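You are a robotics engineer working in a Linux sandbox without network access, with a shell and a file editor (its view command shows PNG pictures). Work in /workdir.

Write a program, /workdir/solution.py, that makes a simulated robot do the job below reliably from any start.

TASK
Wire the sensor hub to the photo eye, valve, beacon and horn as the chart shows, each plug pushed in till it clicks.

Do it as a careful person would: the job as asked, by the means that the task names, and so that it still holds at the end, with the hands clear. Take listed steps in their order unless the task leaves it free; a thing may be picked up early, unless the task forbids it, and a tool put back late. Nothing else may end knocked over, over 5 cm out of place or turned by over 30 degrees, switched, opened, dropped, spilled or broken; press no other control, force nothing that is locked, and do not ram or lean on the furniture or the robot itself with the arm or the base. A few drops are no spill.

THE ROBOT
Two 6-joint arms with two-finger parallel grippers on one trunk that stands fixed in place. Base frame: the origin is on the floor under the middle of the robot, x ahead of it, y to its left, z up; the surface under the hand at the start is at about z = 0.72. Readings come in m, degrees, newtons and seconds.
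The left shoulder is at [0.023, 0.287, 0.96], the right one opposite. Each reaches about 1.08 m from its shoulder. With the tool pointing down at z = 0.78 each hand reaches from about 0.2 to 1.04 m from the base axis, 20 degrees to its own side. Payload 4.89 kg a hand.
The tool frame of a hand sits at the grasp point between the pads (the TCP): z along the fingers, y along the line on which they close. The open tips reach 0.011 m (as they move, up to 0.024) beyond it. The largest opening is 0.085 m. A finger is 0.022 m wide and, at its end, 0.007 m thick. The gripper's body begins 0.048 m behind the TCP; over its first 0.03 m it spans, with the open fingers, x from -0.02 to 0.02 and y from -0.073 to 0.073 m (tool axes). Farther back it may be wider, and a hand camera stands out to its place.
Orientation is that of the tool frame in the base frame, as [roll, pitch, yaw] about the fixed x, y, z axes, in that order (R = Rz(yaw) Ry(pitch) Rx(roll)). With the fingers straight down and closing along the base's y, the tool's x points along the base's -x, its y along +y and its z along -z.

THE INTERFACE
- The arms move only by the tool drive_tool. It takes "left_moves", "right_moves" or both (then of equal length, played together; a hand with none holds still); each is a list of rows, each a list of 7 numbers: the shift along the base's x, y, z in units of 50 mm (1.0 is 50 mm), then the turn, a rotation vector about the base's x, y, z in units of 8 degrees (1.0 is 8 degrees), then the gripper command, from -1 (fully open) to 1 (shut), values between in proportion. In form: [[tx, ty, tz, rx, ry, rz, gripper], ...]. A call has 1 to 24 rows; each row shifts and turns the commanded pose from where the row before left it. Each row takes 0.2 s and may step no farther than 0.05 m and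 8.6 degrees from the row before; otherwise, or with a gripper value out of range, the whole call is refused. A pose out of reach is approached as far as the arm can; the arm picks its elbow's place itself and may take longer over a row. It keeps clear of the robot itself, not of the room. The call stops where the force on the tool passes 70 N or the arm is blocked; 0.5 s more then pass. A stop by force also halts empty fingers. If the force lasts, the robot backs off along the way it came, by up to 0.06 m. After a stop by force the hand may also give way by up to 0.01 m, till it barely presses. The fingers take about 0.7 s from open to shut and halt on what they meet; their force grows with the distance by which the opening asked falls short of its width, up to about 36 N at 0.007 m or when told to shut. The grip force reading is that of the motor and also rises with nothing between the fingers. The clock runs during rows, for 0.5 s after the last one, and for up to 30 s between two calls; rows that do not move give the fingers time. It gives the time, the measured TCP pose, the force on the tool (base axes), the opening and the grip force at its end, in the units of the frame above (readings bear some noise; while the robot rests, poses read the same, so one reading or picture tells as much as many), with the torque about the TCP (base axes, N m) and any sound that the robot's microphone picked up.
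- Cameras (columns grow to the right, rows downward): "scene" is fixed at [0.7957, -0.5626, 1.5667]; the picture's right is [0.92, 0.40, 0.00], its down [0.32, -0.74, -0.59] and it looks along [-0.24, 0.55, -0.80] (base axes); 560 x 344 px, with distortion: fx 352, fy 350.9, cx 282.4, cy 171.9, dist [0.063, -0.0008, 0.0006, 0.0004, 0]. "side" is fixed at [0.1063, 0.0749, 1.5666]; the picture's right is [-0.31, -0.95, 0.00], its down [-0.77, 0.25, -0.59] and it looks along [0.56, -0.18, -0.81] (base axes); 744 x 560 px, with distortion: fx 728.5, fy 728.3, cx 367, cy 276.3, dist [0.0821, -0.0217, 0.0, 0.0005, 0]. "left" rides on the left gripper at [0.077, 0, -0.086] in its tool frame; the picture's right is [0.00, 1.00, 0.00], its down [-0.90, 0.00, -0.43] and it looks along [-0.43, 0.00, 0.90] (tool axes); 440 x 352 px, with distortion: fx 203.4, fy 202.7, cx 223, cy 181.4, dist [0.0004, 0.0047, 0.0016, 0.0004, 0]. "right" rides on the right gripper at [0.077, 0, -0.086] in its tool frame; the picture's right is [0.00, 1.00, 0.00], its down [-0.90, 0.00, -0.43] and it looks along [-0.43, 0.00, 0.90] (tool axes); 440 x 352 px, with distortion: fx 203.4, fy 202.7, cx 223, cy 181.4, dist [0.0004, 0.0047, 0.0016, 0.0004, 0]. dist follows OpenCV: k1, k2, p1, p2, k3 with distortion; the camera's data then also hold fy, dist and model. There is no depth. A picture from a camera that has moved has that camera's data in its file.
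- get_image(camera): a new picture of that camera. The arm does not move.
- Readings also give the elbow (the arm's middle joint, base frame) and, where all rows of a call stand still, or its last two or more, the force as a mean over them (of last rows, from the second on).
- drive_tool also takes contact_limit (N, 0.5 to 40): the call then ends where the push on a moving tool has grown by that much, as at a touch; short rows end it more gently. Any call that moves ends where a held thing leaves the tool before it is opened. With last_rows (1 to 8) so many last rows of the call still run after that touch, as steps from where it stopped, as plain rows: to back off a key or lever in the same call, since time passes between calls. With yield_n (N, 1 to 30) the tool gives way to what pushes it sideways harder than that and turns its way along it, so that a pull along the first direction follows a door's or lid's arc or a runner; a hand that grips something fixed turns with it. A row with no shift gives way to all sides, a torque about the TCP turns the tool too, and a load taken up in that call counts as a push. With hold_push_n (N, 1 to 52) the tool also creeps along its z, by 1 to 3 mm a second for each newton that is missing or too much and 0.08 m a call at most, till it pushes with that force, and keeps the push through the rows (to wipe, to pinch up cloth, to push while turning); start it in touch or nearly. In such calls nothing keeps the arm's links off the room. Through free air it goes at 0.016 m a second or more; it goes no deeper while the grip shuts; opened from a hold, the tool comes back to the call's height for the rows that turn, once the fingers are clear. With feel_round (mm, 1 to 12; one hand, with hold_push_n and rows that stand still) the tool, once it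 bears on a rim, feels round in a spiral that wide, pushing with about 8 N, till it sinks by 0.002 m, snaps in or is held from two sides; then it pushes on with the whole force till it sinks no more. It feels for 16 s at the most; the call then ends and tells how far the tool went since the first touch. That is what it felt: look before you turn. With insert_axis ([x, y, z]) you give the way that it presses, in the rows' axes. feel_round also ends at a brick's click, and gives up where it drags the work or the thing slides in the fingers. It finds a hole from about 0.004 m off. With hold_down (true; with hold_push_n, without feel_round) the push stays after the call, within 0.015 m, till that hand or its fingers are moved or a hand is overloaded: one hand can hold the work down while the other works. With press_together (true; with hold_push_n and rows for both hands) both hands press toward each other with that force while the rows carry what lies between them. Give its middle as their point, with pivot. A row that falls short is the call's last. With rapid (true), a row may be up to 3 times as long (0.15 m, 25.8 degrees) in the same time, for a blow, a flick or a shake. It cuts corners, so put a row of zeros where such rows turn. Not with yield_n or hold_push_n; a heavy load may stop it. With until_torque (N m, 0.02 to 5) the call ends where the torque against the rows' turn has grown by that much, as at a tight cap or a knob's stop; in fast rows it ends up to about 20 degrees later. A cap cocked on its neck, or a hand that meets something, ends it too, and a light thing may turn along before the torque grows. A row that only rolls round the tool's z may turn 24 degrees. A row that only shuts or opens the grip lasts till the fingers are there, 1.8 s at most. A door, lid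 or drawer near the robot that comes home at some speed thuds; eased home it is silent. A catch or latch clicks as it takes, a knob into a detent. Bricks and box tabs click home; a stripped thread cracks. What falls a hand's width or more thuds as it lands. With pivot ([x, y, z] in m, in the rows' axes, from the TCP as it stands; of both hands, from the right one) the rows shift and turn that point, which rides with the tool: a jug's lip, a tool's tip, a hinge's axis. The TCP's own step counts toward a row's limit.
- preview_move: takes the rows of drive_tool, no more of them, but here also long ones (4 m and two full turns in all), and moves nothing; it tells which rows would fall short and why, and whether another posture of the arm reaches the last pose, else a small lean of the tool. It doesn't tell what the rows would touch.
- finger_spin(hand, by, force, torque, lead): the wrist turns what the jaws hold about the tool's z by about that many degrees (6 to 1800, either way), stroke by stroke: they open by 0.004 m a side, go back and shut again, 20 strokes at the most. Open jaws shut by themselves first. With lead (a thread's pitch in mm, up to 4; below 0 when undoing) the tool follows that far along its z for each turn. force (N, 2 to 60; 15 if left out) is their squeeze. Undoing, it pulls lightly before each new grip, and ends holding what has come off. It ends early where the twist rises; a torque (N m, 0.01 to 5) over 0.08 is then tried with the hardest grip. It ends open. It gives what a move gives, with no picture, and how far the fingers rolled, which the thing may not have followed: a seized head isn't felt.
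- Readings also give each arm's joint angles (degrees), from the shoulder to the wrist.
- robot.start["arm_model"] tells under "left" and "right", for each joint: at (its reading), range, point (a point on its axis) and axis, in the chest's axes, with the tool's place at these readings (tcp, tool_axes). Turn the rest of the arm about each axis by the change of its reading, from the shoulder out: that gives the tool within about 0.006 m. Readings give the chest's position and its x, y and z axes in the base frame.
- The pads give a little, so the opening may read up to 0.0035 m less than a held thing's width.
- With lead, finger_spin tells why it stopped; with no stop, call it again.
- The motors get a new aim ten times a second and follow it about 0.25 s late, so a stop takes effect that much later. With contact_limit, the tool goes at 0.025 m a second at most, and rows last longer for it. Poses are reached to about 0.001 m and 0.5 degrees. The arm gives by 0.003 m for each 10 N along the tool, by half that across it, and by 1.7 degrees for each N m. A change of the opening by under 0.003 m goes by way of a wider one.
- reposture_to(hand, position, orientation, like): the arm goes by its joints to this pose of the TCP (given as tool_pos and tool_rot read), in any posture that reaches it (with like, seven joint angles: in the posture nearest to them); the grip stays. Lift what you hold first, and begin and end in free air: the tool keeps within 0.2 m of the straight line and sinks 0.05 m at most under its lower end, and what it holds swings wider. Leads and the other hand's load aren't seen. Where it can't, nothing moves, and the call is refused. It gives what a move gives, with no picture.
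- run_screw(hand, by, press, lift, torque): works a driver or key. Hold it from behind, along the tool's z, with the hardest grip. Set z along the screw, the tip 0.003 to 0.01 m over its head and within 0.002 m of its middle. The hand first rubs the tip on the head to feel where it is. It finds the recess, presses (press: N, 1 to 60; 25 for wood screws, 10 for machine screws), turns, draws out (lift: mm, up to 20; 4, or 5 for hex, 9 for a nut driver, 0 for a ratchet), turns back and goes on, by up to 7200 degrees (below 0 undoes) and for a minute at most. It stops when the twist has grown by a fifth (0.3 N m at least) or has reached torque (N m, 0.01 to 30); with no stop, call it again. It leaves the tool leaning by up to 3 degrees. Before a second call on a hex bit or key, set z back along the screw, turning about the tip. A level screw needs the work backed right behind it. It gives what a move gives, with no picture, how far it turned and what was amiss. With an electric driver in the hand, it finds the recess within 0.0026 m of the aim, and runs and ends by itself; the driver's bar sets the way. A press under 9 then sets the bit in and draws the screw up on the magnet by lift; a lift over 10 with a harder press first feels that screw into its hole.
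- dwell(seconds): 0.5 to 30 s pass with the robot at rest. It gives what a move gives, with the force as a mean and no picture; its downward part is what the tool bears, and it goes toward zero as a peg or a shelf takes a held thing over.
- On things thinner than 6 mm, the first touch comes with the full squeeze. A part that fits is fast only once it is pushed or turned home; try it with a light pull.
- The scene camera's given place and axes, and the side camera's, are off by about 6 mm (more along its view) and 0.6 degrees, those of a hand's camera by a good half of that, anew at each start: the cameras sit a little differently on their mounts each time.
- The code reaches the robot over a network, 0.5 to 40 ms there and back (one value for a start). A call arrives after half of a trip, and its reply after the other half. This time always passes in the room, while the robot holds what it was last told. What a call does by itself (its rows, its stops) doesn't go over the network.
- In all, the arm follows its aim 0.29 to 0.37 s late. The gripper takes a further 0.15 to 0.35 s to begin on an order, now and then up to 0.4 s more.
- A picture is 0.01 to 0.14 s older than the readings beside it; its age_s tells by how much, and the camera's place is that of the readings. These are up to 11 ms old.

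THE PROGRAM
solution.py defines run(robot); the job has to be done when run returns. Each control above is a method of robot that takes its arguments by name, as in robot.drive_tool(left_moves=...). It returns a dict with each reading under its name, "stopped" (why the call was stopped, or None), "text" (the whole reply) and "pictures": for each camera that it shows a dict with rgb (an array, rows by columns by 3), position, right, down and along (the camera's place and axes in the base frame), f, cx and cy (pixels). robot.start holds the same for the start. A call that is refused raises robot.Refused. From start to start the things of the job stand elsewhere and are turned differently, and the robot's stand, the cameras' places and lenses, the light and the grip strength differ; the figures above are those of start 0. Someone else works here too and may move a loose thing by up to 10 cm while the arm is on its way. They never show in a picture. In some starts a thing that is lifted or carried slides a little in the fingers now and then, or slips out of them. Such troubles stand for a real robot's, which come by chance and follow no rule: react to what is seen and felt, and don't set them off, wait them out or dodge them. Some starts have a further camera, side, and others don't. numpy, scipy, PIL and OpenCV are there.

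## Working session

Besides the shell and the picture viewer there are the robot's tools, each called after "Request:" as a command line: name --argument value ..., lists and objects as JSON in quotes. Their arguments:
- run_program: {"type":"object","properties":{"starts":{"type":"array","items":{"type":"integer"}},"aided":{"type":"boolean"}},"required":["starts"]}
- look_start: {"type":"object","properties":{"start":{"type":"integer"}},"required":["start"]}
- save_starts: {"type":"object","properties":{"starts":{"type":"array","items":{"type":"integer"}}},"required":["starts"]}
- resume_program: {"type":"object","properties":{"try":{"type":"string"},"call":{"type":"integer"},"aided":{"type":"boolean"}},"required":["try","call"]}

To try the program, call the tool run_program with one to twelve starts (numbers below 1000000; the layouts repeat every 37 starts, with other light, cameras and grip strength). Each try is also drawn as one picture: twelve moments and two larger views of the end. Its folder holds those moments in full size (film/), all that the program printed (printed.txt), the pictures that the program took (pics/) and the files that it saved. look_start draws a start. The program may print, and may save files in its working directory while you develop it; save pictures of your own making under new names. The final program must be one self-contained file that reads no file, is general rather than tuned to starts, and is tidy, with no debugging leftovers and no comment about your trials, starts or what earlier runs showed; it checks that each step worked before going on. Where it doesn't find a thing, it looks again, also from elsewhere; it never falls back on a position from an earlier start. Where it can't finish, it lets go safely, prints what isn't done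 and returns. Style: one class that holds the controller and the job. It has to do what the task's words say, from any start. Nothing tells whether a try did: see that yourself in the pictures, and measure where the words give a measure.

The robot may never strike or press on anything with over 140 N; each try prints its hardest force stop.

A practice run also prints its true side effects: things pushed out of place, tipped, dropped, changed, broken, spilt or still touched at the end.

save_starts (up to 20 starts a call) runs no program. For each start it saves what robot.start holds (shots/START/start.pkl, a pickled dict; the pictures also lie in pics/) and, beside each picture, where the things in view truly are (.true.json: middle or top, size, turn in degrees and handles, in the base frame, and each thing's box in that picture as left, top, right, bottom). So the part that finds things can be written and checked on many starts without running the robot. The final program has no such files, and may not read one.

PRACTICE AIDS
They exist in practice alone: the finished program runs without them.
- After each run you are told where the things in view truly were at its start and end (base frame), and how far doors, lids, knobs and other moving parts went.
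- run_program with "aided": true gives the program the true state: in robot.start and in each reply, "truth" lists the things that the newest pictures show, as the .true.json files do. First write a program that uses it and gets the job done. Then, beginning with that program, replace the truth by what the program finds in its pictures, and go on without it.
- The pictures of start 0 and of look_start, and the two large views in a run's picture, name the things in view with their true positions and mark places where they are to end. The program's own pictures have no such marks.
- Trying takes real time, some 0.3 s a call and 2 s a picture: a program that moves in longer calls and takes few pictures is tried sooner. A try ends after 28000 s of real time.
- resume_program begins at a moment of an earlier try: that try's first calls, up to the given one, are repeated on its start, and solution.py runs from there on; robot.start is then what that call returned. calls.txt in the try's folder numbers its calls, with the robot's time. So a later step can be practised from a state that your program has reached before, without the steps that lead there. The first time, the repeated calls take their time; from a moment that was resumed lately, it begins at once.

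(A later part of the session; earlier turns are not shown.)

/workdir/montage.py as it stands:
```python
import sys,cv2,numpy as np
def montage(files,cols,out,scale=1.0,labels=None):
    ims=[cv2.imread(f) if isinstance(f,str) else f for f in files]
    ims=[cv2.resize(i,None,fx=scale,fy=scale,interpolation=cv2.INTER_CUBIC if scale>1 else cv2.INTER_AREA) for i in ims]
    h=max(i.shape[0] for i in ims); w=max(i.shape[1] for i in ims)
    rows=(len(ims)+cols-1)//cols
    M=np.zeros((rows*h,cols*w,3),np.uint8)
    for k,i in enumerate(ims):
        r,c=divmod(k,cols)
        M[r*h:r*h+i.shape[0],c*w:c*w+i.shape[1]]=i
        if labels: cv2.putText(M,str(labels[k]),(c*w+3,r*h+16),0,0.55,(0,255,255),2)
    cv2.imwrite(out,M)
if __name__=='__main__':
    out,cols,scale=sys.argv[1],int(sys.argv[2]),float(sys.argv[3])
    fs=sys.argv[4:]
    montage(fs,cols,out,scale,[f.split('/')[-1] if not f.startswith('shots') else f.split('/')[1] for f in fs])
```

View /workdir/v/m1.png

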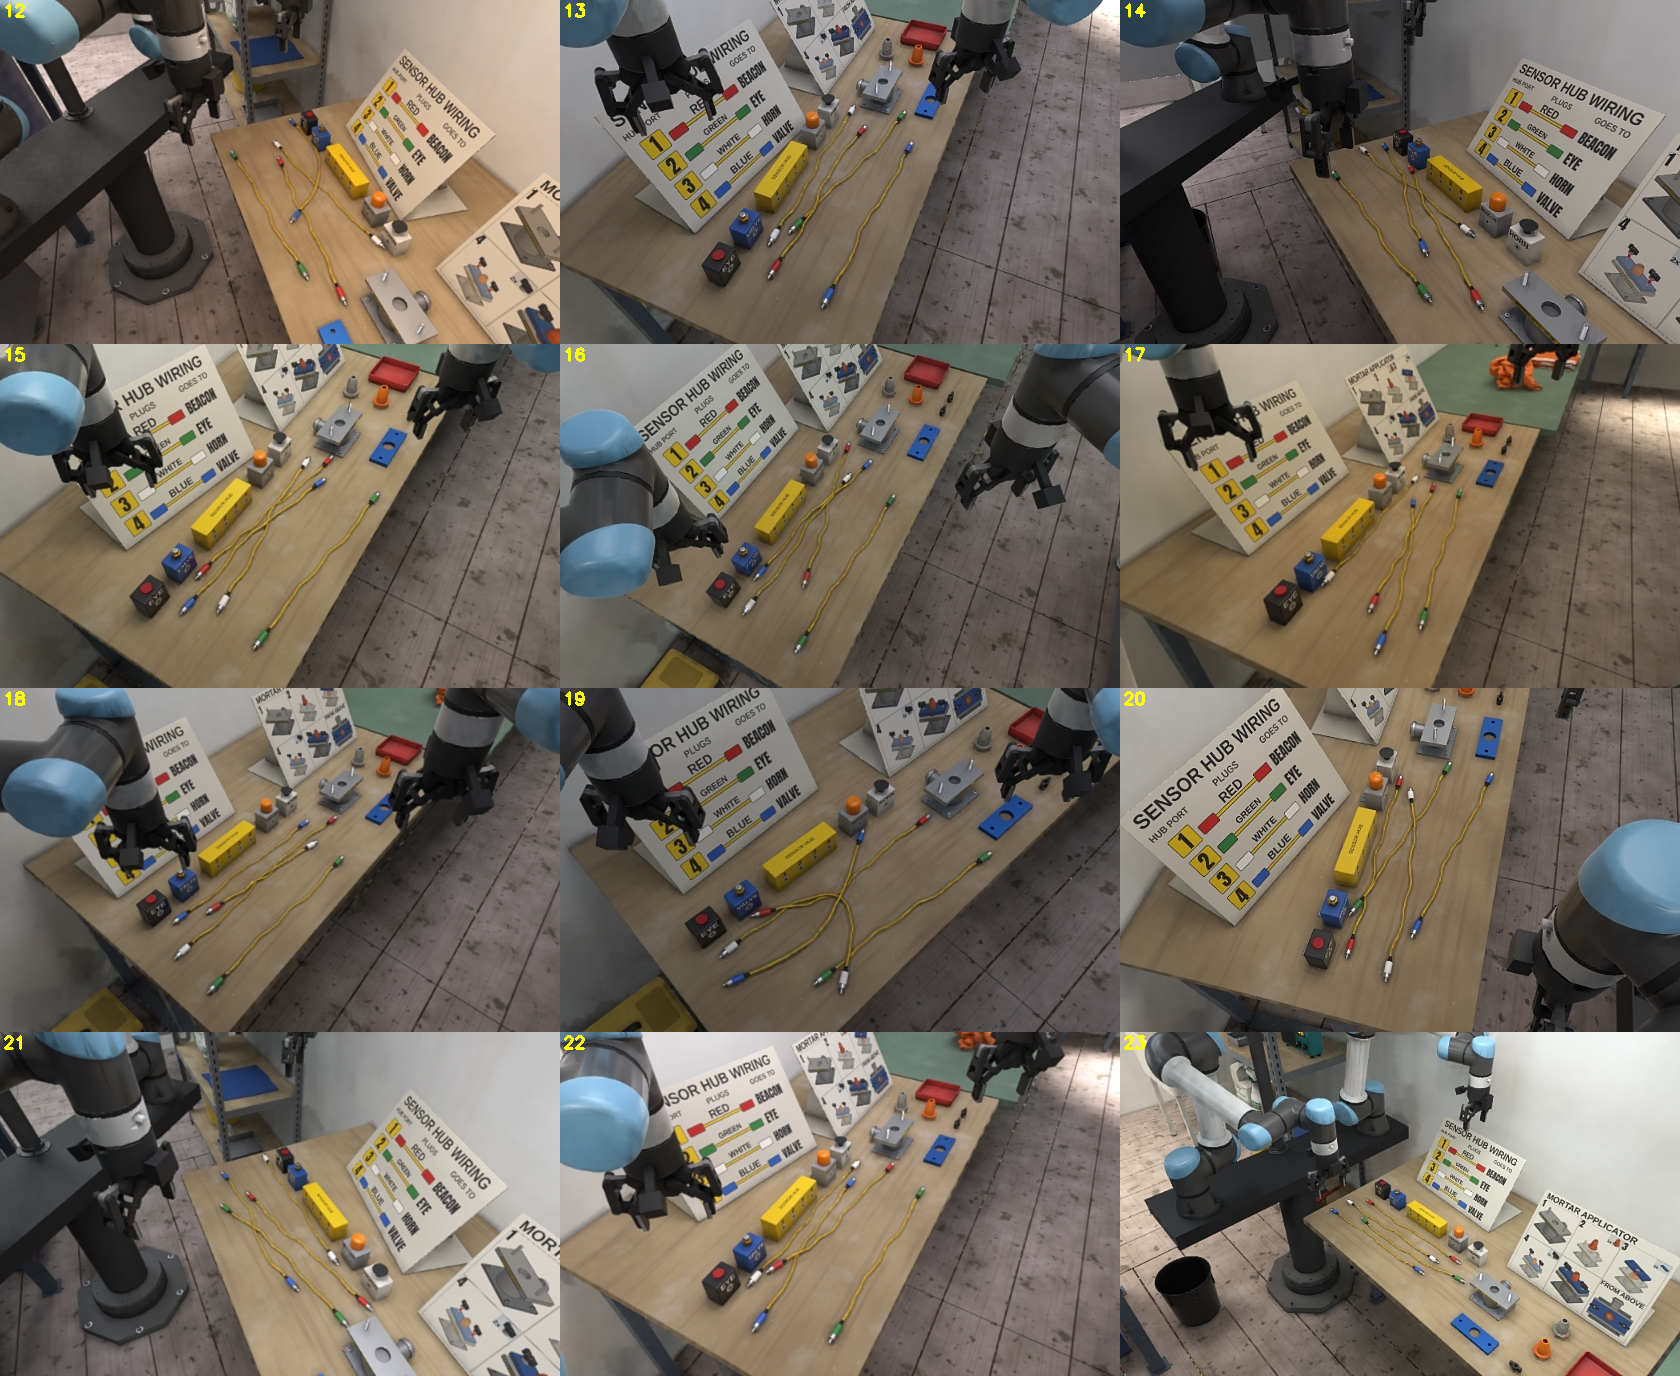

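View /workdir/v/m2.png

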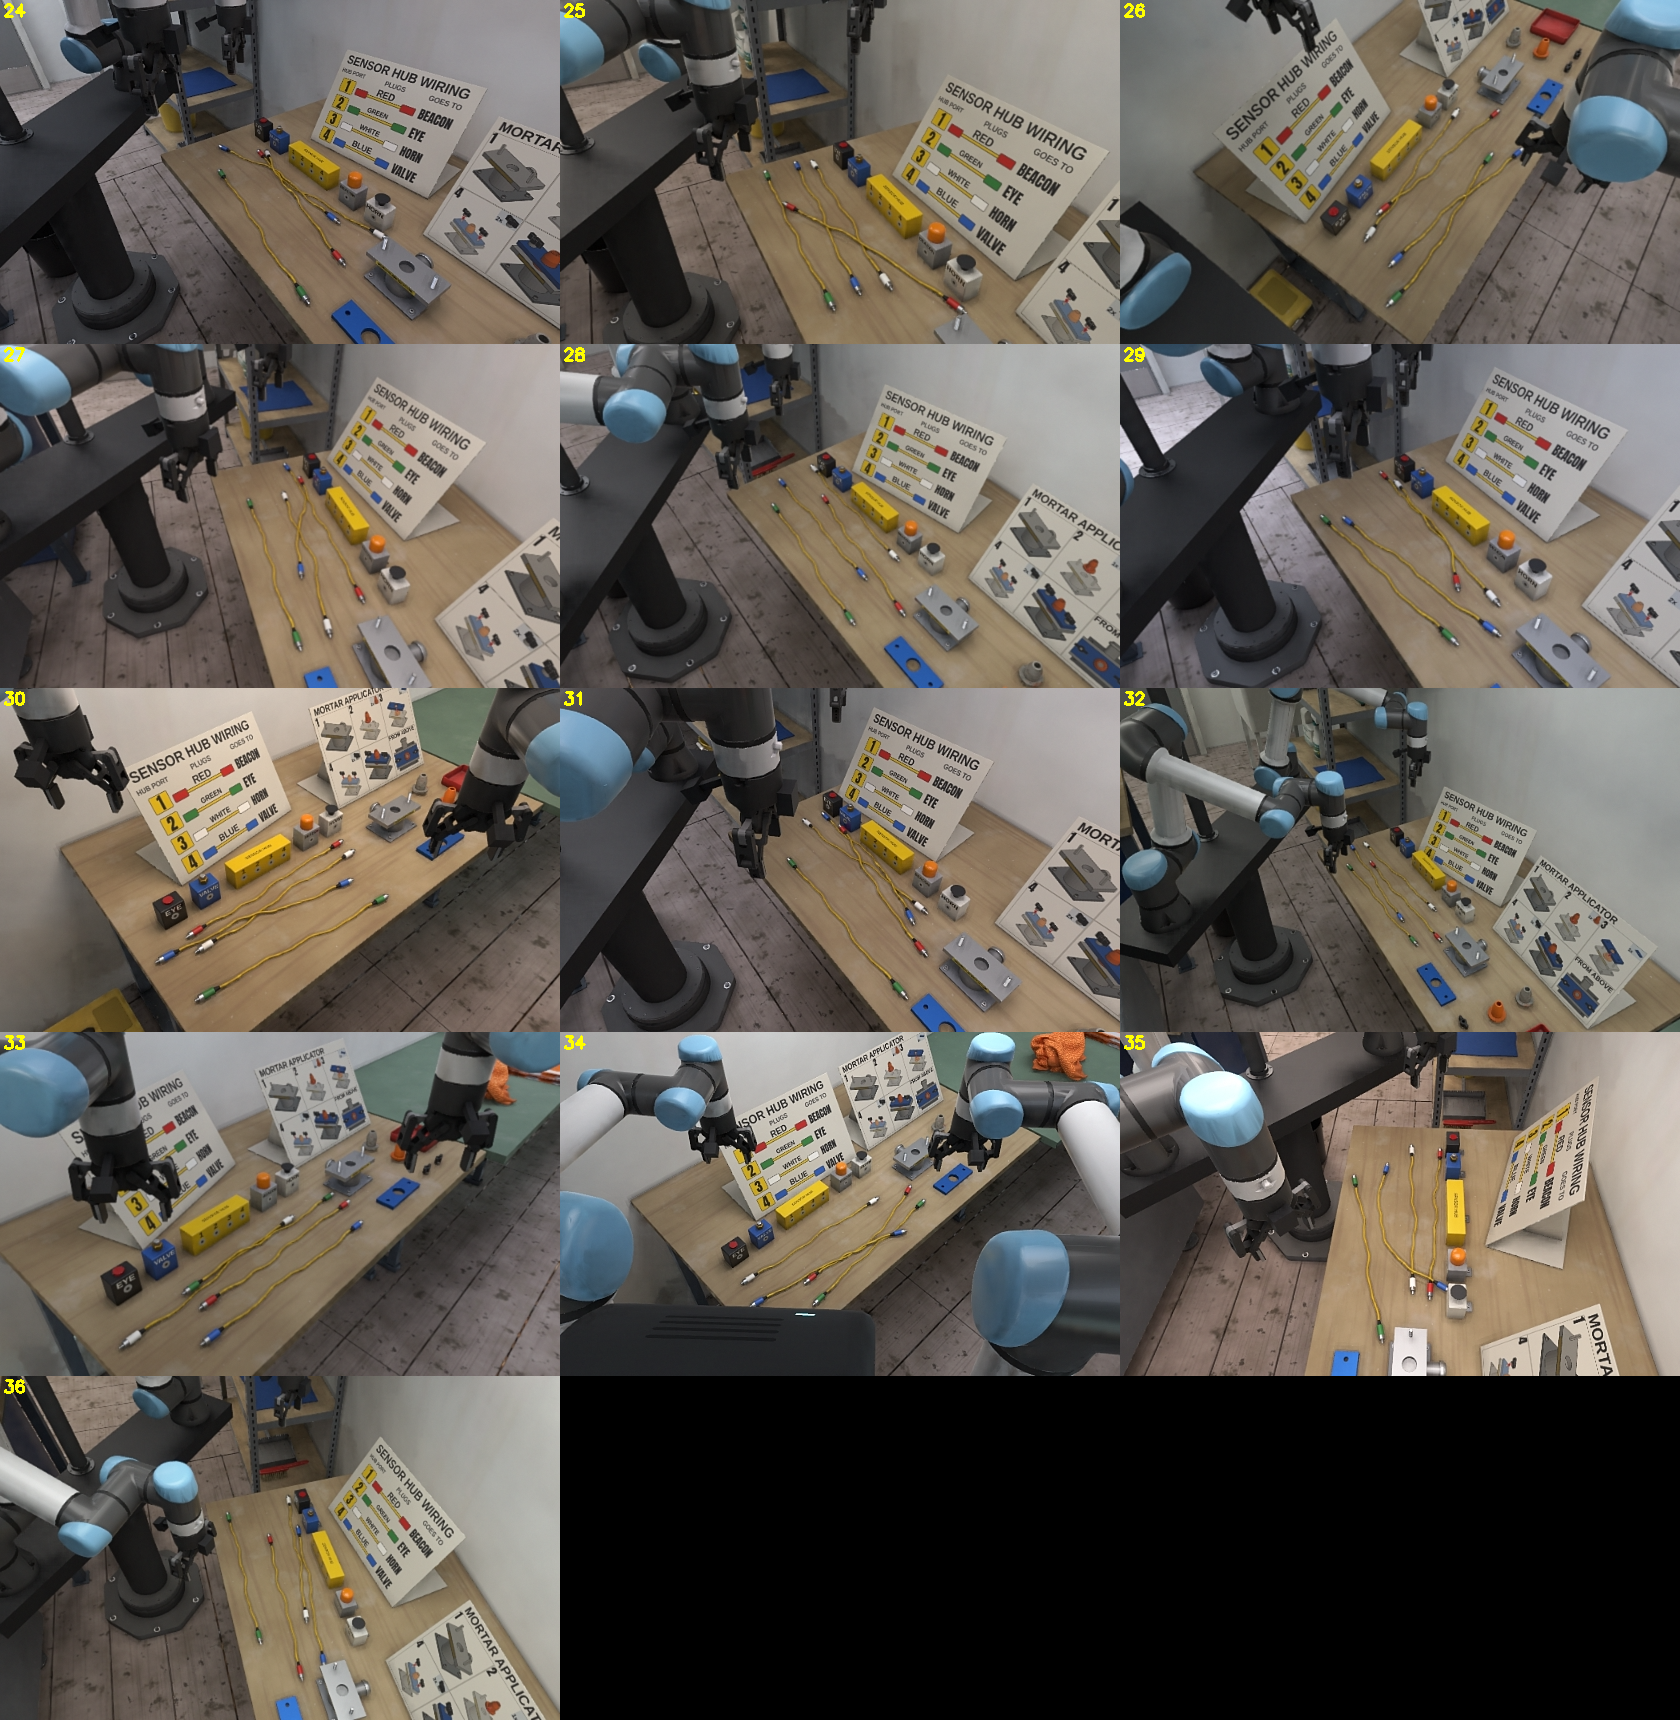

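View /workdir/v/z.png

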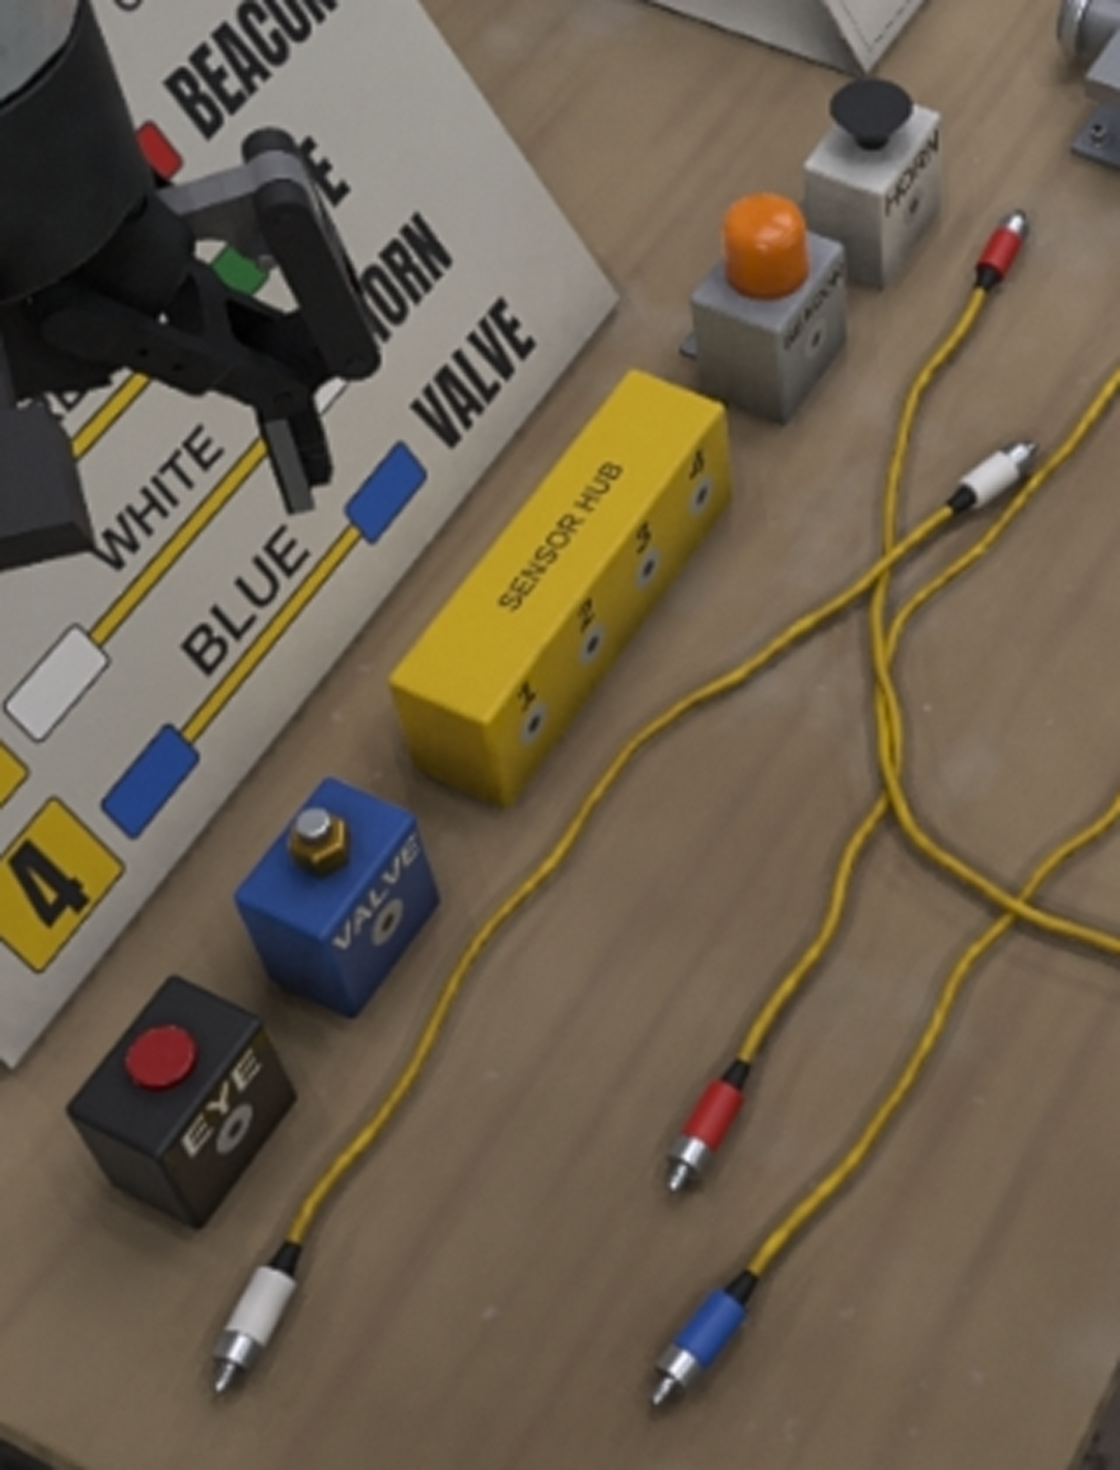

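```bash
cd /workdir; python3 - <<'E'
import json,pickle,numpy as np
np.set_printoptions(precision=3,suppress=True)
for s in range(37):
    d=pickle.load(open(f'shots/{s}/start.pkl','rb'))
    th={}
    for c in d['pictures']:
        for t in json.load(open(f'shots/{s}/pics/000_{c}.true.json'))['things']:
            th[(t['name'],tuple(t['centre']))]=t
    ch=[t for t in th.values() if t['name']=='wiring chart']
    P=np.array([t['centre'] for t in th.values() if t['name'].endswith('plug')])
    print(s,len(d['pictures']),(ch[0]['centre'],ch[0]['yaw']) if ch else None,len(P),P.min(0),P.max(0),set(t['name'] for t in th.values() if 'plug' not in t['name'] and 'chart' not in t['name']), d['left_tool_pos'], d['right_tool_pos'],round(d['pictures']['left']['f']),d['pictures']['left']['rgb'].shape)
E
python3 montage.py v/m2.png 4 1 $(for i in 0 1 2 3 4 5; do echo shots/$i/pics/000_left.png shots/$i/pics/000_right.png; done)
```

```text
0 4 ([0.819, 0.184, 0.853], -44.0) 8 [ 0.429 -0.304  0.727] [0.877 0.194 0.728] set() [0.5403, 0.1489, 1.0771] [0.5157, -0.2197, 1.0537] 203 (352, 440, 3)
1 4 ([0.955, 0.361, 0.853], -52.0) 8 [ 0.544 -0.242  0.727] [1.01  0.236 0.727] set() [0.7093, 0.3868, 1.0039] [0.5411, -0.1467, 1.031] 203 (352, 440, 3)
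2 4 None 8 [ 0.448 -0.224  0.727] [0.956 0.213 0.727] set() [0.5493, 0.2431, 1.0885] [0.5364, -0.1631, 1.021] 203 (352, 440, 3)
3 4 ([0.585, 0.417, 0.853], 13.0) 8 [ 0.344 -0.061  0.727] [0.958 0.147 0.727] set() [0.6567, 0.3956, 1.003] [0.656, -0.1918, 1.0373] 203 (352, 440, 3)
4 4 None 8 [ 0.509 -0.334  0.727] [0.926 0.208 0.727] set() [0.5277, 0.1888, 1.0623] [0.5315, -0.2726, 1.0511] 203 (352, 440, 3)
5 4 ([0.955, 0.181, 0.853], -47.0) 8 [ 0.515 -0.229  0.727] [0.94  0.236 0.728] set() [0.6566, 0.2832, 1.0361] [0.5875, -0.2573, 1.0048] 203 (352, 440, 3)
6 4 None 8 [ 0.491 -0.233  0.727] [0.883 0.234 0.728] set() [0.585, 0.2371, 1.0459] [0.5824, -0.2466, 1.0311] 203 (352, 440, 3)
7 4 None 8 [ 0.48  -0.277  0.727] [0.927 0.239 0.727] set() [0.5548, 0.2758, 1.0044] [0.532, -0.1765, 1.0102] 203 (352, 440, 3)
8 4 ([0.912, 0.127, 0.853], -24.0) 8 [ 0.414 -0.362  0.727] [0.971 0.123 0.728] set() [0.5913, 0.1439, 1.0729] [0.5699, -0.2648, 1.0735] 203 (352, 440, 3)
9 4 ([0.559, 0.406, 0.853], -5.0) 8 [ 0.344 -0.058  0.727] [0.921 0.147 0.727] set() [0.5177, 0.3267, 0.995] [0.6368, -0.194, 1.0666] 203 (352, 440, 3)
10 4 ([0.873, 0.289, 0.853], -37.0) 8 [ 0.483 -0.266  0.727] [0.971 0.233 0.727] {'clamp plate'} [0.6556, 0.3336, 1.0573] [0.7171, -0.3311, 1.0213] 203 (352, 440, 3)
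11 4 None 8 [ 0.517 -0.27   0.727] [0.938 0.247 0.727] set() [0.6248, 0.2145, 0.9866] [0.5904, -0.1843, 0.9816] 203 (352, 440, 3)
12 4 ([0.902, 0.26, 0.853], -54.0) 8 [ 0.423 -0.222  0.727] [0.907 0.318 0.727] set() [0.5387, 0.2573, 1.0462] [0.5341, -0.1697, 1.0554] 203 (352, 440, 3)
13 4 ([0.868, 0.132, 0.853], -54.0) 8 [ 0.426 -0.344  0.727] [0.92  0.107 0.727] {'clamp plate'} [0.5992, 0.1861, 1.0891] [0.5838, -0.3037, 1.012] 203 (352, 440, 3)
14 4 ([1.052, 0.243, 0.853], -52.0) 8 [ 0.526 -0.201  0.727] [0.937 0.306 0.727] {'clamp plate'} [0.6885, 0.3345, 1.0528] [0.694, -0.1949, 0.9944] 203 (352, 440, 3)
15 4 ([0.899, 0.206, 0.853], -55.0) 8 [ 0.424 -0.275  0.727] [0.871 0.204 0.727] {'clamp plate'} [0.6177, 0.2516, 1.0131] [0.6229, -0.3208, 1.0115] 203 (352, 440, 3)
16 4 None 8 [ 0.462 -0.203  0.727] [0.996 0.225 0.727] set() [0.5777, 0.2687, 1.0042] [0.5039, -0.2457, 1.0724] 203 (352, 440, 3)
17 4 ([0.962, 0.176, 0.853], -47.0) 8 [ 0.419 -0.31   0.727] [0.923 0.105 0.727] {'clamp plate'} [0.6872, 0.2433, 1.0082] [0.6777, -0.3885, 1.0843] 203 (352, 440, 3)
18 4 ([0.904, 0.292, 0.853], -45.0) 8 [ 0.433 -0.211  0.727] [0.912 0.216 0.727] set() [0.5247, 0.1975, 1.0026] [0.5001, -0.2532, 1.0772] 203 (352, 440, 3)
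19 4 ([0.904, 0.248, 0.853], -40.0) 8 [ 0.494 -0.348  0.727] [0.899 0.189 0.728] {'clamp plate'} [0.5866, 0.2267, 1.048] [0.6954, -0.343, 1.0324] 203 (352, 440, 3)
20 4 None 8 [ 0.478 -0.703  0.727] [ 0.7   -0.151  0.728] {'clamp plate'} [0.383, -0.0642, 1.0827] [0.3904, -0.5922, 1.0824] 203 (352, 440, 3)
21 4 None 8 [ 0.463 -0.186  0.727] [0.965 0.289 0.727] set() [0.6333, 0.3242, 1.0417] [0.6046, -0.2914, 1.0611] 203 (352, 440, 3)
22 4 None 8 [ 0.471 -0.243  0.727] [0.948 0.212 0.728] {'clamp plate'} [0.5925, 0.2935, 0.9844] [0.6794, -0.3032, 1.0612] 203 (352, 440, 3)
23 4 ([0.636, 0.437, 0.853], -4.0) 8 [ 0.348 -0.027  0.727] [0.918 0.128 0.727] set() [0.6496, 0.4175, 1.0755] [0.541, -0.1462, 1.0147] 203 (352, 440, 3)
24 4 None 8 [ 0.479 -0.348  0.727] [0.946 0.141 0.729] set() [0.5372, 0.1599, 0.9969] [0.5133, -0.2254, 1.0725] 203 (352, 440, 3)
25 4 ([0.957, 0.147, 0.853], -43.0) 8 [ 0.409 -0.226  0.727] [0.937 0.199 0.727] set() [0.637, 0.2287, 1.0789] [0.5258, -0.1943, 1.0013] 203 (352, 440, 3)
26 4 ([0.55, 0.368, 0.853], 7.0) 8 [ 0.339 -0.079  0.727] [0.94  0.136 0.727] set() [0.5536, 0.3632, 1.0903] [0.5979, -0.1777, 1.0385] 203 (352, 440, 3)
27 4 ([0.868, 0.305, 0.853], -39.0) 8 [ 0.528 -0.288  0.727] [0.918 0.257 0.727] set() [0.5329, 0.1732, 1.0243] [0.581, -0.2146, 0.997] 203 (352, 440, 3)
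28 4 None 8 [ 0.493 -0.281  0.727] [0.907 0.275 0.727] set() [0.523, 0.2012, 1.0187] [0.5311, -0.1796, 1.0898] 203 (352, 440, 3)
29 4 ([0.877, 0.215, 0.853], -47.0) 8 [ 0.393 -0.308  0.727] [0.83  0.185 0.727] set() [0.5789, 0.1429, 1.0128] [0.5711, -0.2418, 1.0852] 203 (352, 440, 3)
30 4 None 8 [ 0.482 -0.167  0.727] [0.951 0.289 0.727] set() [0.5994, 0.3623, 1.0817] [0.6275, -0.2474, 1.0053] 203 (352, 440, 3)
31 4 ([0.816, 0.396, 0.853], -40.0) 8 [ 0.513 -0.205  0.727] [0.867 0.341 0.727] set() [0.6166, 0.3253, 1.0826] [0.5741, -0.1854, 1.0868] 203 (352, 440, 3)
32 4 ([0.958, 0.187, 0.853], -29.0) 8 [ 0.46  -0.24   0.727] [0.913 0.21  0.727] set() [0.6793, 0.3674, 0.9832] [0.5827, -0.2053, 0.9828] 203 (352, 440, 3)
33 4 None 8 [ 0.541 -0.205  0.727] [0.972 0.267 0.727] set() [0.5734, 0.2225, 0.9888] [0.6478, -0.2689, 1.0188] 203 (352, 440, 3)
34 4 ([0.938, 0.115, 0.853], -47.0) 8 [ 0.45  -0.3    0.727] [0.858 0.191 0.728] set() [0.6557, 0.2149, 1.046] [0.5972, -0.3188, 1.0883] 203 (352, 440, 3)
35 4 ([0.833, 0.323, 0.853], -62.0) 8 [ 0.453 -0.25   0.727] [0.858 0.237 0.729] {'clamp plate', 'wing nut'} [0.5302, 0.1813, 1.0288] [0.7035, -0.3254, 1.0399] 203 (352, 440, 3)
36 4 None 8 [ 0.434 -0.249  0.727] [0.935 0.273 0.727] set() [0.5553, 0.304, 1.0573] [0.5892, -0.2213, 0.983] 203 (352, 440, 3)
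```

View /workdir/v/m2.png

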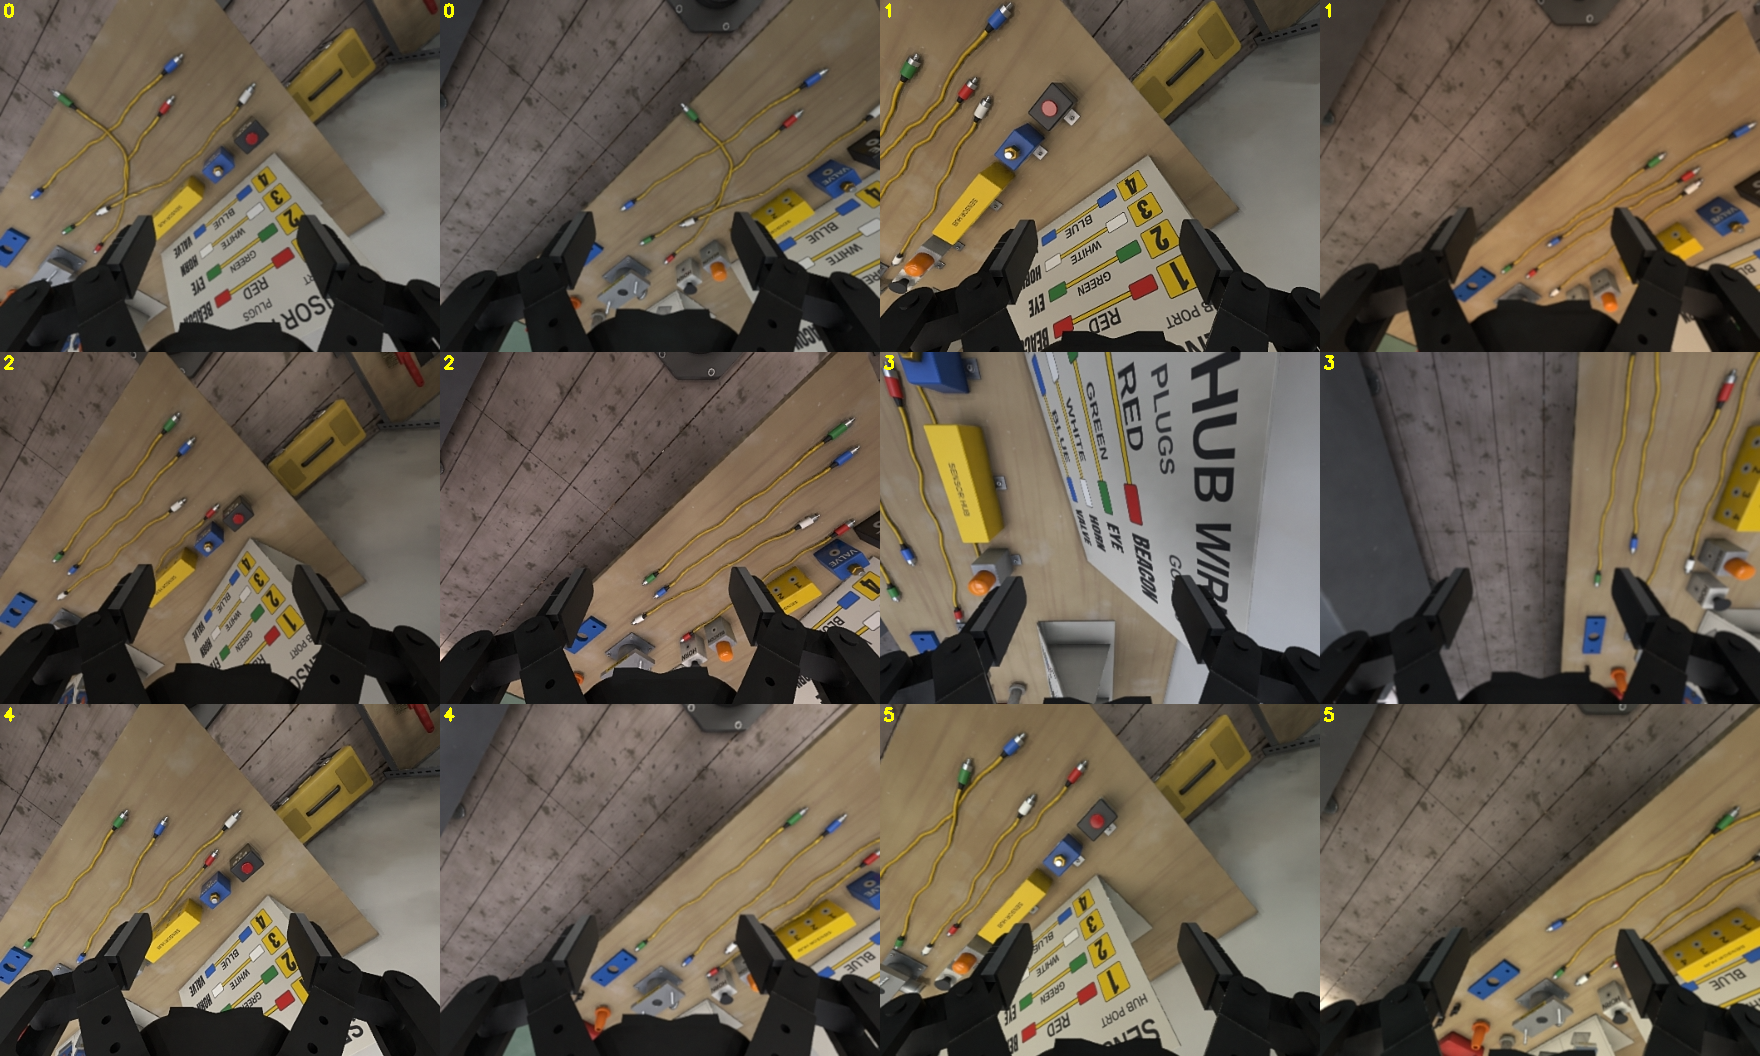

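```bash
cd /workdir; cat > lib.py <<'E'
import numpy as np, cv2, json, pickle
from scipy.spatial.transform import Rotation as Rot
np.set_printoptions(precision=4,suppress=True,linewidth=160)
class Cam:
    def __init__(s,p):
        s.rgb=p.get('rgb'); s.pos=np.array(p['position'],float)
        s.R=np.array([p['right'],p['down'],p['along']],float)
        s.K=np.array([[p['f'],0,p['cx']],[0,p.get('fy',p['f']),p['cy']],[0,0,1.]])
        s.dist=np.array(p.get('dist',[0]*5),float)
    def project(s,P):
        P=np.asarray(P,float); c=(P-s.pos)@s.R.T
        z=np.maximum(c[...,2],1e-4); x=c[...,0]/z; y=c[...,1]/z
        r2=np.minimum(x*x+y*y,4); k1,k2,p1,p2,k3=s.dist
        g=1+k1*r2+k2*r2*r2+k3*r2**3
        xd=x*g+2*p1*x*y+p2*(r2+2*x*x); yd=y*g+p1*(r2+2*y*y)+2*p2*x*y
        return np.stack([s.K[0,0]*xd+s.K[0,2],s.K[1,1]*yd+s.K[1,2]],-1)
    def ray(s,uv):
        uv=np.asarray(uv,float); n=cv2.undistortPoints(uv.reshape(-1,1,2),s.K,s.dist).reshape(uv.shape)
        d=np.concatenate([n,np.ones(n.shape[:-1]+(1,))],-1)@s.R
        return d/np.linalg.norm(d,axis=-1,keepdims=True)
    def on_z(s,uv,z):
        d=s.ray(uv); return s.pos+d*((z-s.pos[2])/d[...,2])[...,None]
    def patch(s,o,a,b,na,nb):
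        "o + col*a + row*b"
        P=np.asarray(o)+np.arange(na)[None,:,None]*np.asarray(a)+np.arange(nb)[:,None,None]*np.asarray(b)
        uv=s.project(P).astype(np.float32)
        return cv2.remap(s.rgb,uv[...,0],uv[...,1],cv2.INTER_CUBIC)
def load(s): return pickle.load(open(f'shots/{s}/start.pkl','rb'))
def truth(s):
    th={}
    for c in ['scene','side','left','right']:
        for t in json.load(open(f'shots/{s}/pics/000_{c}.true.json'))['things']: th[(t['name'],tuple(t['centre']))]=t
    return list(th.values())
def loadpic(f):
    p=json.load(open(f.replace('.png','.json'))); p['rgb']=cv2.imread(f)[...,::-1].copy(); return p
def save(f,rgb,scale=1):
    if scale!=1: rgb=cv2.resize(rgb,None,fx=scale,fy=scale,interpolation=cv2.INTER_CUBIC)
    cv2.imwrite(f,rgb[...,::-1] if rgb.ndim==3 else rgb)
def tri(cams,uvs):
    A=np.zeros((3,3));b=np.zeros(3)
    for c,uv in zip(cams,uvs):
        d=c.ray(np.array(uv,float)); M=np.eye(3)-np.outer(d,d); A+=M; b+=M@c.pos
    return np.linalg.solve(A,b)
E
python3 - <<'E'
from lib import *
d=load(0); c=Cam(d['pictures']['side'])
z=lambda x,y:((x+.5)/3.5-.5+100,(y+.5)/3.5-.5+100)
for n,p,h in [('hub bottom front-left',(508,803),.72),('hub bottom back-left',(412,762),.72),('hub bottom front right',(731,497),.72),('eye fl',(200,1226),.72),('eye fr',(297,1098),.72),('valve fl',(353,1016),.72),('valve fr',(440,900),.72),('beac fl',(783,421),.72),('beac fr',(846,333),.72),('horn fl',(880,287),.72),('horn fr',(941,208),.72)]:
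    print(n,c.on_z(np.array(z(*p)),h))
E
```

```text
hub bottom front-left [0.6616 0.0689 0.72  ]
hub bottom back-left [0.692  0.1006 0.72  ]
hub bottom front right [ 0.7825 -0.0542  0.72  ]
eye fl [0.5255 0.2068 0.72  ]
eye fr [0.5629 0.1672 0.72  ]
valve fl [0.589  0.1424 0.72  ]
valve fr [0.6272 0.1026 0.72  ]
beac fl [ 0.8165 -0.087   0.72  ]
beac fr [ 0.8574 -0.1281  0.72  ]
horn fl [ 0.8795 -0.151   0.72  ]
horn fr [ 0.9186 -0.1929  0.72  ]
```

```bash
cd /workdir; cat > xbase.py <<'E'
import numpy as np, time
from scipy.spatial.transform import Rotation as Rot
np.set_printoptions(precision=4,suppress=True,linewidth=160)
def toolR(head,lean=0.0):
    "head: heading of -x tool in deg; lean>0: fingers point forward"
    return (Rot.from_euler('z',head,degrees=True)*Rot.from_euler('y',-lean,degrees=True)).as_matrix()@np.diag([-1.,1,-1])
class X:
    def __init__(s,robot):
        s.r=robot; s.s=dict(robot.start); s.g={'left':-1.,'right':-1.}
    def pos(s,h): return np.array(s.s[h+'_tool_pos'])
    def R(s,h): return Rot.from_euler('xyz',s.s[h+'_tool_rot'],degrees=True).as_matrix()
    def note(s,o,h,tag=''):
        s.s.update(o)
        print(tag,'t',o['clock'],o[h+'_tool_pos'],o[h+'_tool_rot'],'F',o[h+'_wrist_force'],'T',o[h+'_wrist_torque'],'w',o[h+'_width'],o[h+'_grip_force'],'stop',o['stopped'],'pics',list(o.get('pictures',{})),[l for l in o['text'].split('\n') if not l.startswith(('left_','right_','clock','chest'))])
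        return o
    def go(s,h,p=None,R=None,g=None,step=0.045,still=0,tag='',**kw):
        p0,R0=s.pos(h),s.R(h)
        dp=np.zeros(3) if p is None else np.array(p)-p0
        rv=np.zeros(3) if R is None else Rot.from_matrix(R@R0.T).as_rotvec(degrees=True)
        if g is not None: s.g[h]=g
        n=int(max(1,np.ceil(np.linalg.norm(dp)/step),np.ceil(np.linalg.norm(rv)/8.4)))
        rows=[list(dp/n/.05)+list(rv/n/8)+[s.g[h]]]*n+[[0]*6+[s.g[h]]]*still
        rows=[[float(v) for v in r] for r in rows]
        while rows:
            o=s.note(s.r.drive_tool(**{h+'_moves':rows[:24]},**kw),h,tag); rows=rows[24:]
            if o['stopped']: break
        if p is not None: print('   err',(s.pos(h)-p)*1000)
        return o
    def pic(s,c):
        o=s.r.get_image(camera=c); return o['pictures'][c]
E
cat xbase.py > solution.py; cat >> solution.py <<'E'
def run(robot):
    x=X(robot); h='right'
    O=np.array([.722,.0074,.72]); u=np.array([.701,-.713,0]); n=np.array([.713,.701,0]); Z=np.array([0,0,1.])
    hd=44.5
    x.go('left',[0.35,0.45,1.1])
    print(robot.get_image(camera='scene').keys())
    x.go(h,O-0.12*n+0.2*Z,toolR(hd)); x.pic(h)
    x.go(h,O-0.12*n+0.2*Z,toolR(hd,25)); x.pic(h)
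    for a in (0,-0.2,0.2):
        x.go(h,O+a*u-0.06*n+0.07*Z,toolR(hd,25)); x.pic(h)
        x.go(h,O+a*u-0.05*n+0.035*Z,toolR(hd,0)); x.pic(h)
        x.go(h,O+a*u-0.06*n+0.09*Z,toolR(hd,0)); x.pic(h)
    # blue plug
    P=np.array([.702,-.304,.727]); ph=-35
    t=np.array([np.cos(np.radians(ph)),np.sin(np.radians(ph)),0])
    x.go(h,P+0.08*Z,toolR(ph),g=0.0); x.pic(h)
    x.go(h,P+0.04*Z,toolR(ph),g=0.0); x.pic(h)
    x.go(h,P+0.02*Z,g=0.3,still=3); x.pic(h)
    o=x.go(h,P-0.01*Z,contact_limit=5); x.pic(h)
    print(o.keys()); print(o['text'])
E
```

```text
(no output)
```

Request:
run_program --starts '[0]' --aided true

```text
start 0: the program ran to its end; ended at 26 s after 32 calls; force stops 0; side effects: none; picture: runs/003_start0/film.png
truly, at the start (base frame, m): lead with red plugs middle [0.688, -0.087, 0.724]; red plug middle [0.503, 0.033, 0.727], turned -133.0 degrees; red plug middle [0.877, -0.202, 0.727], turned -130.0 degrees; lead with green plugs middle [0.662, -0.129, 0.725]; green plug middle [0.812, -0.264, 0.727], turned -149.0 degrees; green plug middle [0.49, -0.167, 0.727], turned -49.0 degrees; lead with white plugs middle [0.637, 0.034, 0.724]; white plug middle [0.483, 0.194, 0.727], turned 53.0 degrees; white plug middle [0.753, -0.157, 0.728], turned 13.0 degrees; lead with blue plugs middle [0.567, -0.125, 0.723]; blue plug middle [0.702, -0.304, 0.727], turned 55.0 degrees; blue plug middle [0.429, 0.053, 0.727], turned 25.0 degrees; wiring chart middle [0.819, 0.184, 0.853], turned -44.0 degrees
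truly, at the end (base frame, m): lead with red plugs middle [0.688, -0.087, 0.724]; red plug middle [0.503, 0.033, 0.727], turned -133.0 degrees; red plug middle [0.877, -0.202, 0.727], turned -130.0 degrees; lead with green plugs middle [0.662, -0.129, 0.725]; green plug middle [0.812, -0.264, 0.727], turned -149.0 degrees; green plug middle [0.49, -0.167, 0.727], turned -49.0 degrees; lead with white plugs middle [0.637, 0.034, 0.724]; white plug middle [0.483, 0.194, 0.727], turned 53.0 degrees; white plug middle [0.753, -0.157, 0.728], turned 13.0 degrees; lead with blue plugs middle [0.567, -0.125, 0.723]; blue plug middle [0.702, -0.304, 0.727], turned 55.0 degrees; blue plug middle [0.429, 0.053, 0.727], turned 25.0 degrees; clamp plate middle [0.877, -0.453, 0.726], turned -45.0 degrees; new nozzle middle [1.064, -0.506, 0.75], turned -45.0 degrees
 0.0424 0.1 stop None pics [] ["right joints allow a turn about the tool's z of: [140.0, -200.0]"]
   err [ 1.1 -0.6  0.2]
 t 23.6 [0.7036, -0.3035, 0.7669] [179.8, 0.1, 144.8] F [-0.7, -0.2, 0.4] T [0.01, 0.0, 0.01] w 0.0424 0.0 stop None pics [] ["right joints allow a turn about the tool's z of: [140.0, -200.0]"]
   err [ 1.6  0.5 -0.1]
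 t 25.1 [0.7006, -0.3044, 0.7475] [179.8, 0.1, 144.8] F [-0.1, -0.2, -0.4] T [0.01, 0.04, 0.0] w 0.0303 0.0 stop None pics [] ["right joints allow a turn about the tool's z of: [140.0, -200.0]"]
   err [-1.4 -0.4  0.5]
 t 26.3 [0.7017, -0.3038, 0.7435] [179.9, 0.0, 144.8] F [0.5, -0.1, 0.3] T [-0.01, 0.03, -0.01] w 0.0303 0.1 stop stopped in row 1 (right hand): the force on the tool changed by as much as was asked; the commanded pose now lies on the row's line, as far along as the tool got pics [] ["right joints allow a turn about the tool's z of: [140.0, -200.0]", "stopped in row 1 (right hand): the force on the tool changed by as much as was asked; the commanded pose now lies on the row's line, as far along as the tool got"]
   err [-0.3  0.2 26.5]
dict_keys(['stopped', 'text', 'clock', 'left_tool_pos', 'left_tool_rot', 'left_wrist_force', 'left_wrist_torque', 'left_width', 'left_grip_force', 'left_joint angles', 'left_elbow', 'right_tool_pos', 'right_tool_rot', 'right_wrist_force', 'right_wrist_torque', 'right_width', 'right_grip_force', 'right_joint angles', 'right_elbow', "right joints allow a turn about the tool's z of", 'chest position', 'chest axes', 'stopped in row 1 (right hand)', 'truth', 'pictures'])
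clock: 26.3
left_tool_pos: [0.3505, 0.4512, 1.1003]
left_tool_rot: [-180.0, 0.0, 180.0]
left_wrist_force: [0.7, 0.3, -0.1]
left_wrist_torque: [0.0, 0.01, 0.0]
left_width: 0.0853
left_grip_force: 0.0
left_joint angles: [-33.4, -33.0, 0.0, 119.2, 86.2, 90.0, -33.4]
left_elbow: [-0.1279, 0.2894, 1.3156]
right_tool_pos: [0.7017, -0.3038, 0.7435]
right_tool_rot: [179.9, 0.0, 144.8]
right_wrist_force: [0.5, -0.1, 0.3]
right_wrist_torque: [-0.01, 0.03, -0.01]
right_width: 0.0303
right_grip_force: 0.1
right_joint angles: [-1.6, 41.1, 0.0, 97.7, 138.9, 89.9, 33.6]
right_elbow: [0.3406, -0.4243, 1.2804]
right joints allow a turn about the tool's z of: [140.0, -200.0]
chest position: [0.0, 0.0, 0.9601]
chest axes: [[1.0, 0.0, 0.0], [0.0, 1.0, 0.0], [0.0, 0.0, 1.0]]
stopped in row 1 (right hand): the force on the tool changed by as much as was asked; the commanded pose now lies on the row's line, as far along as the tool got
```

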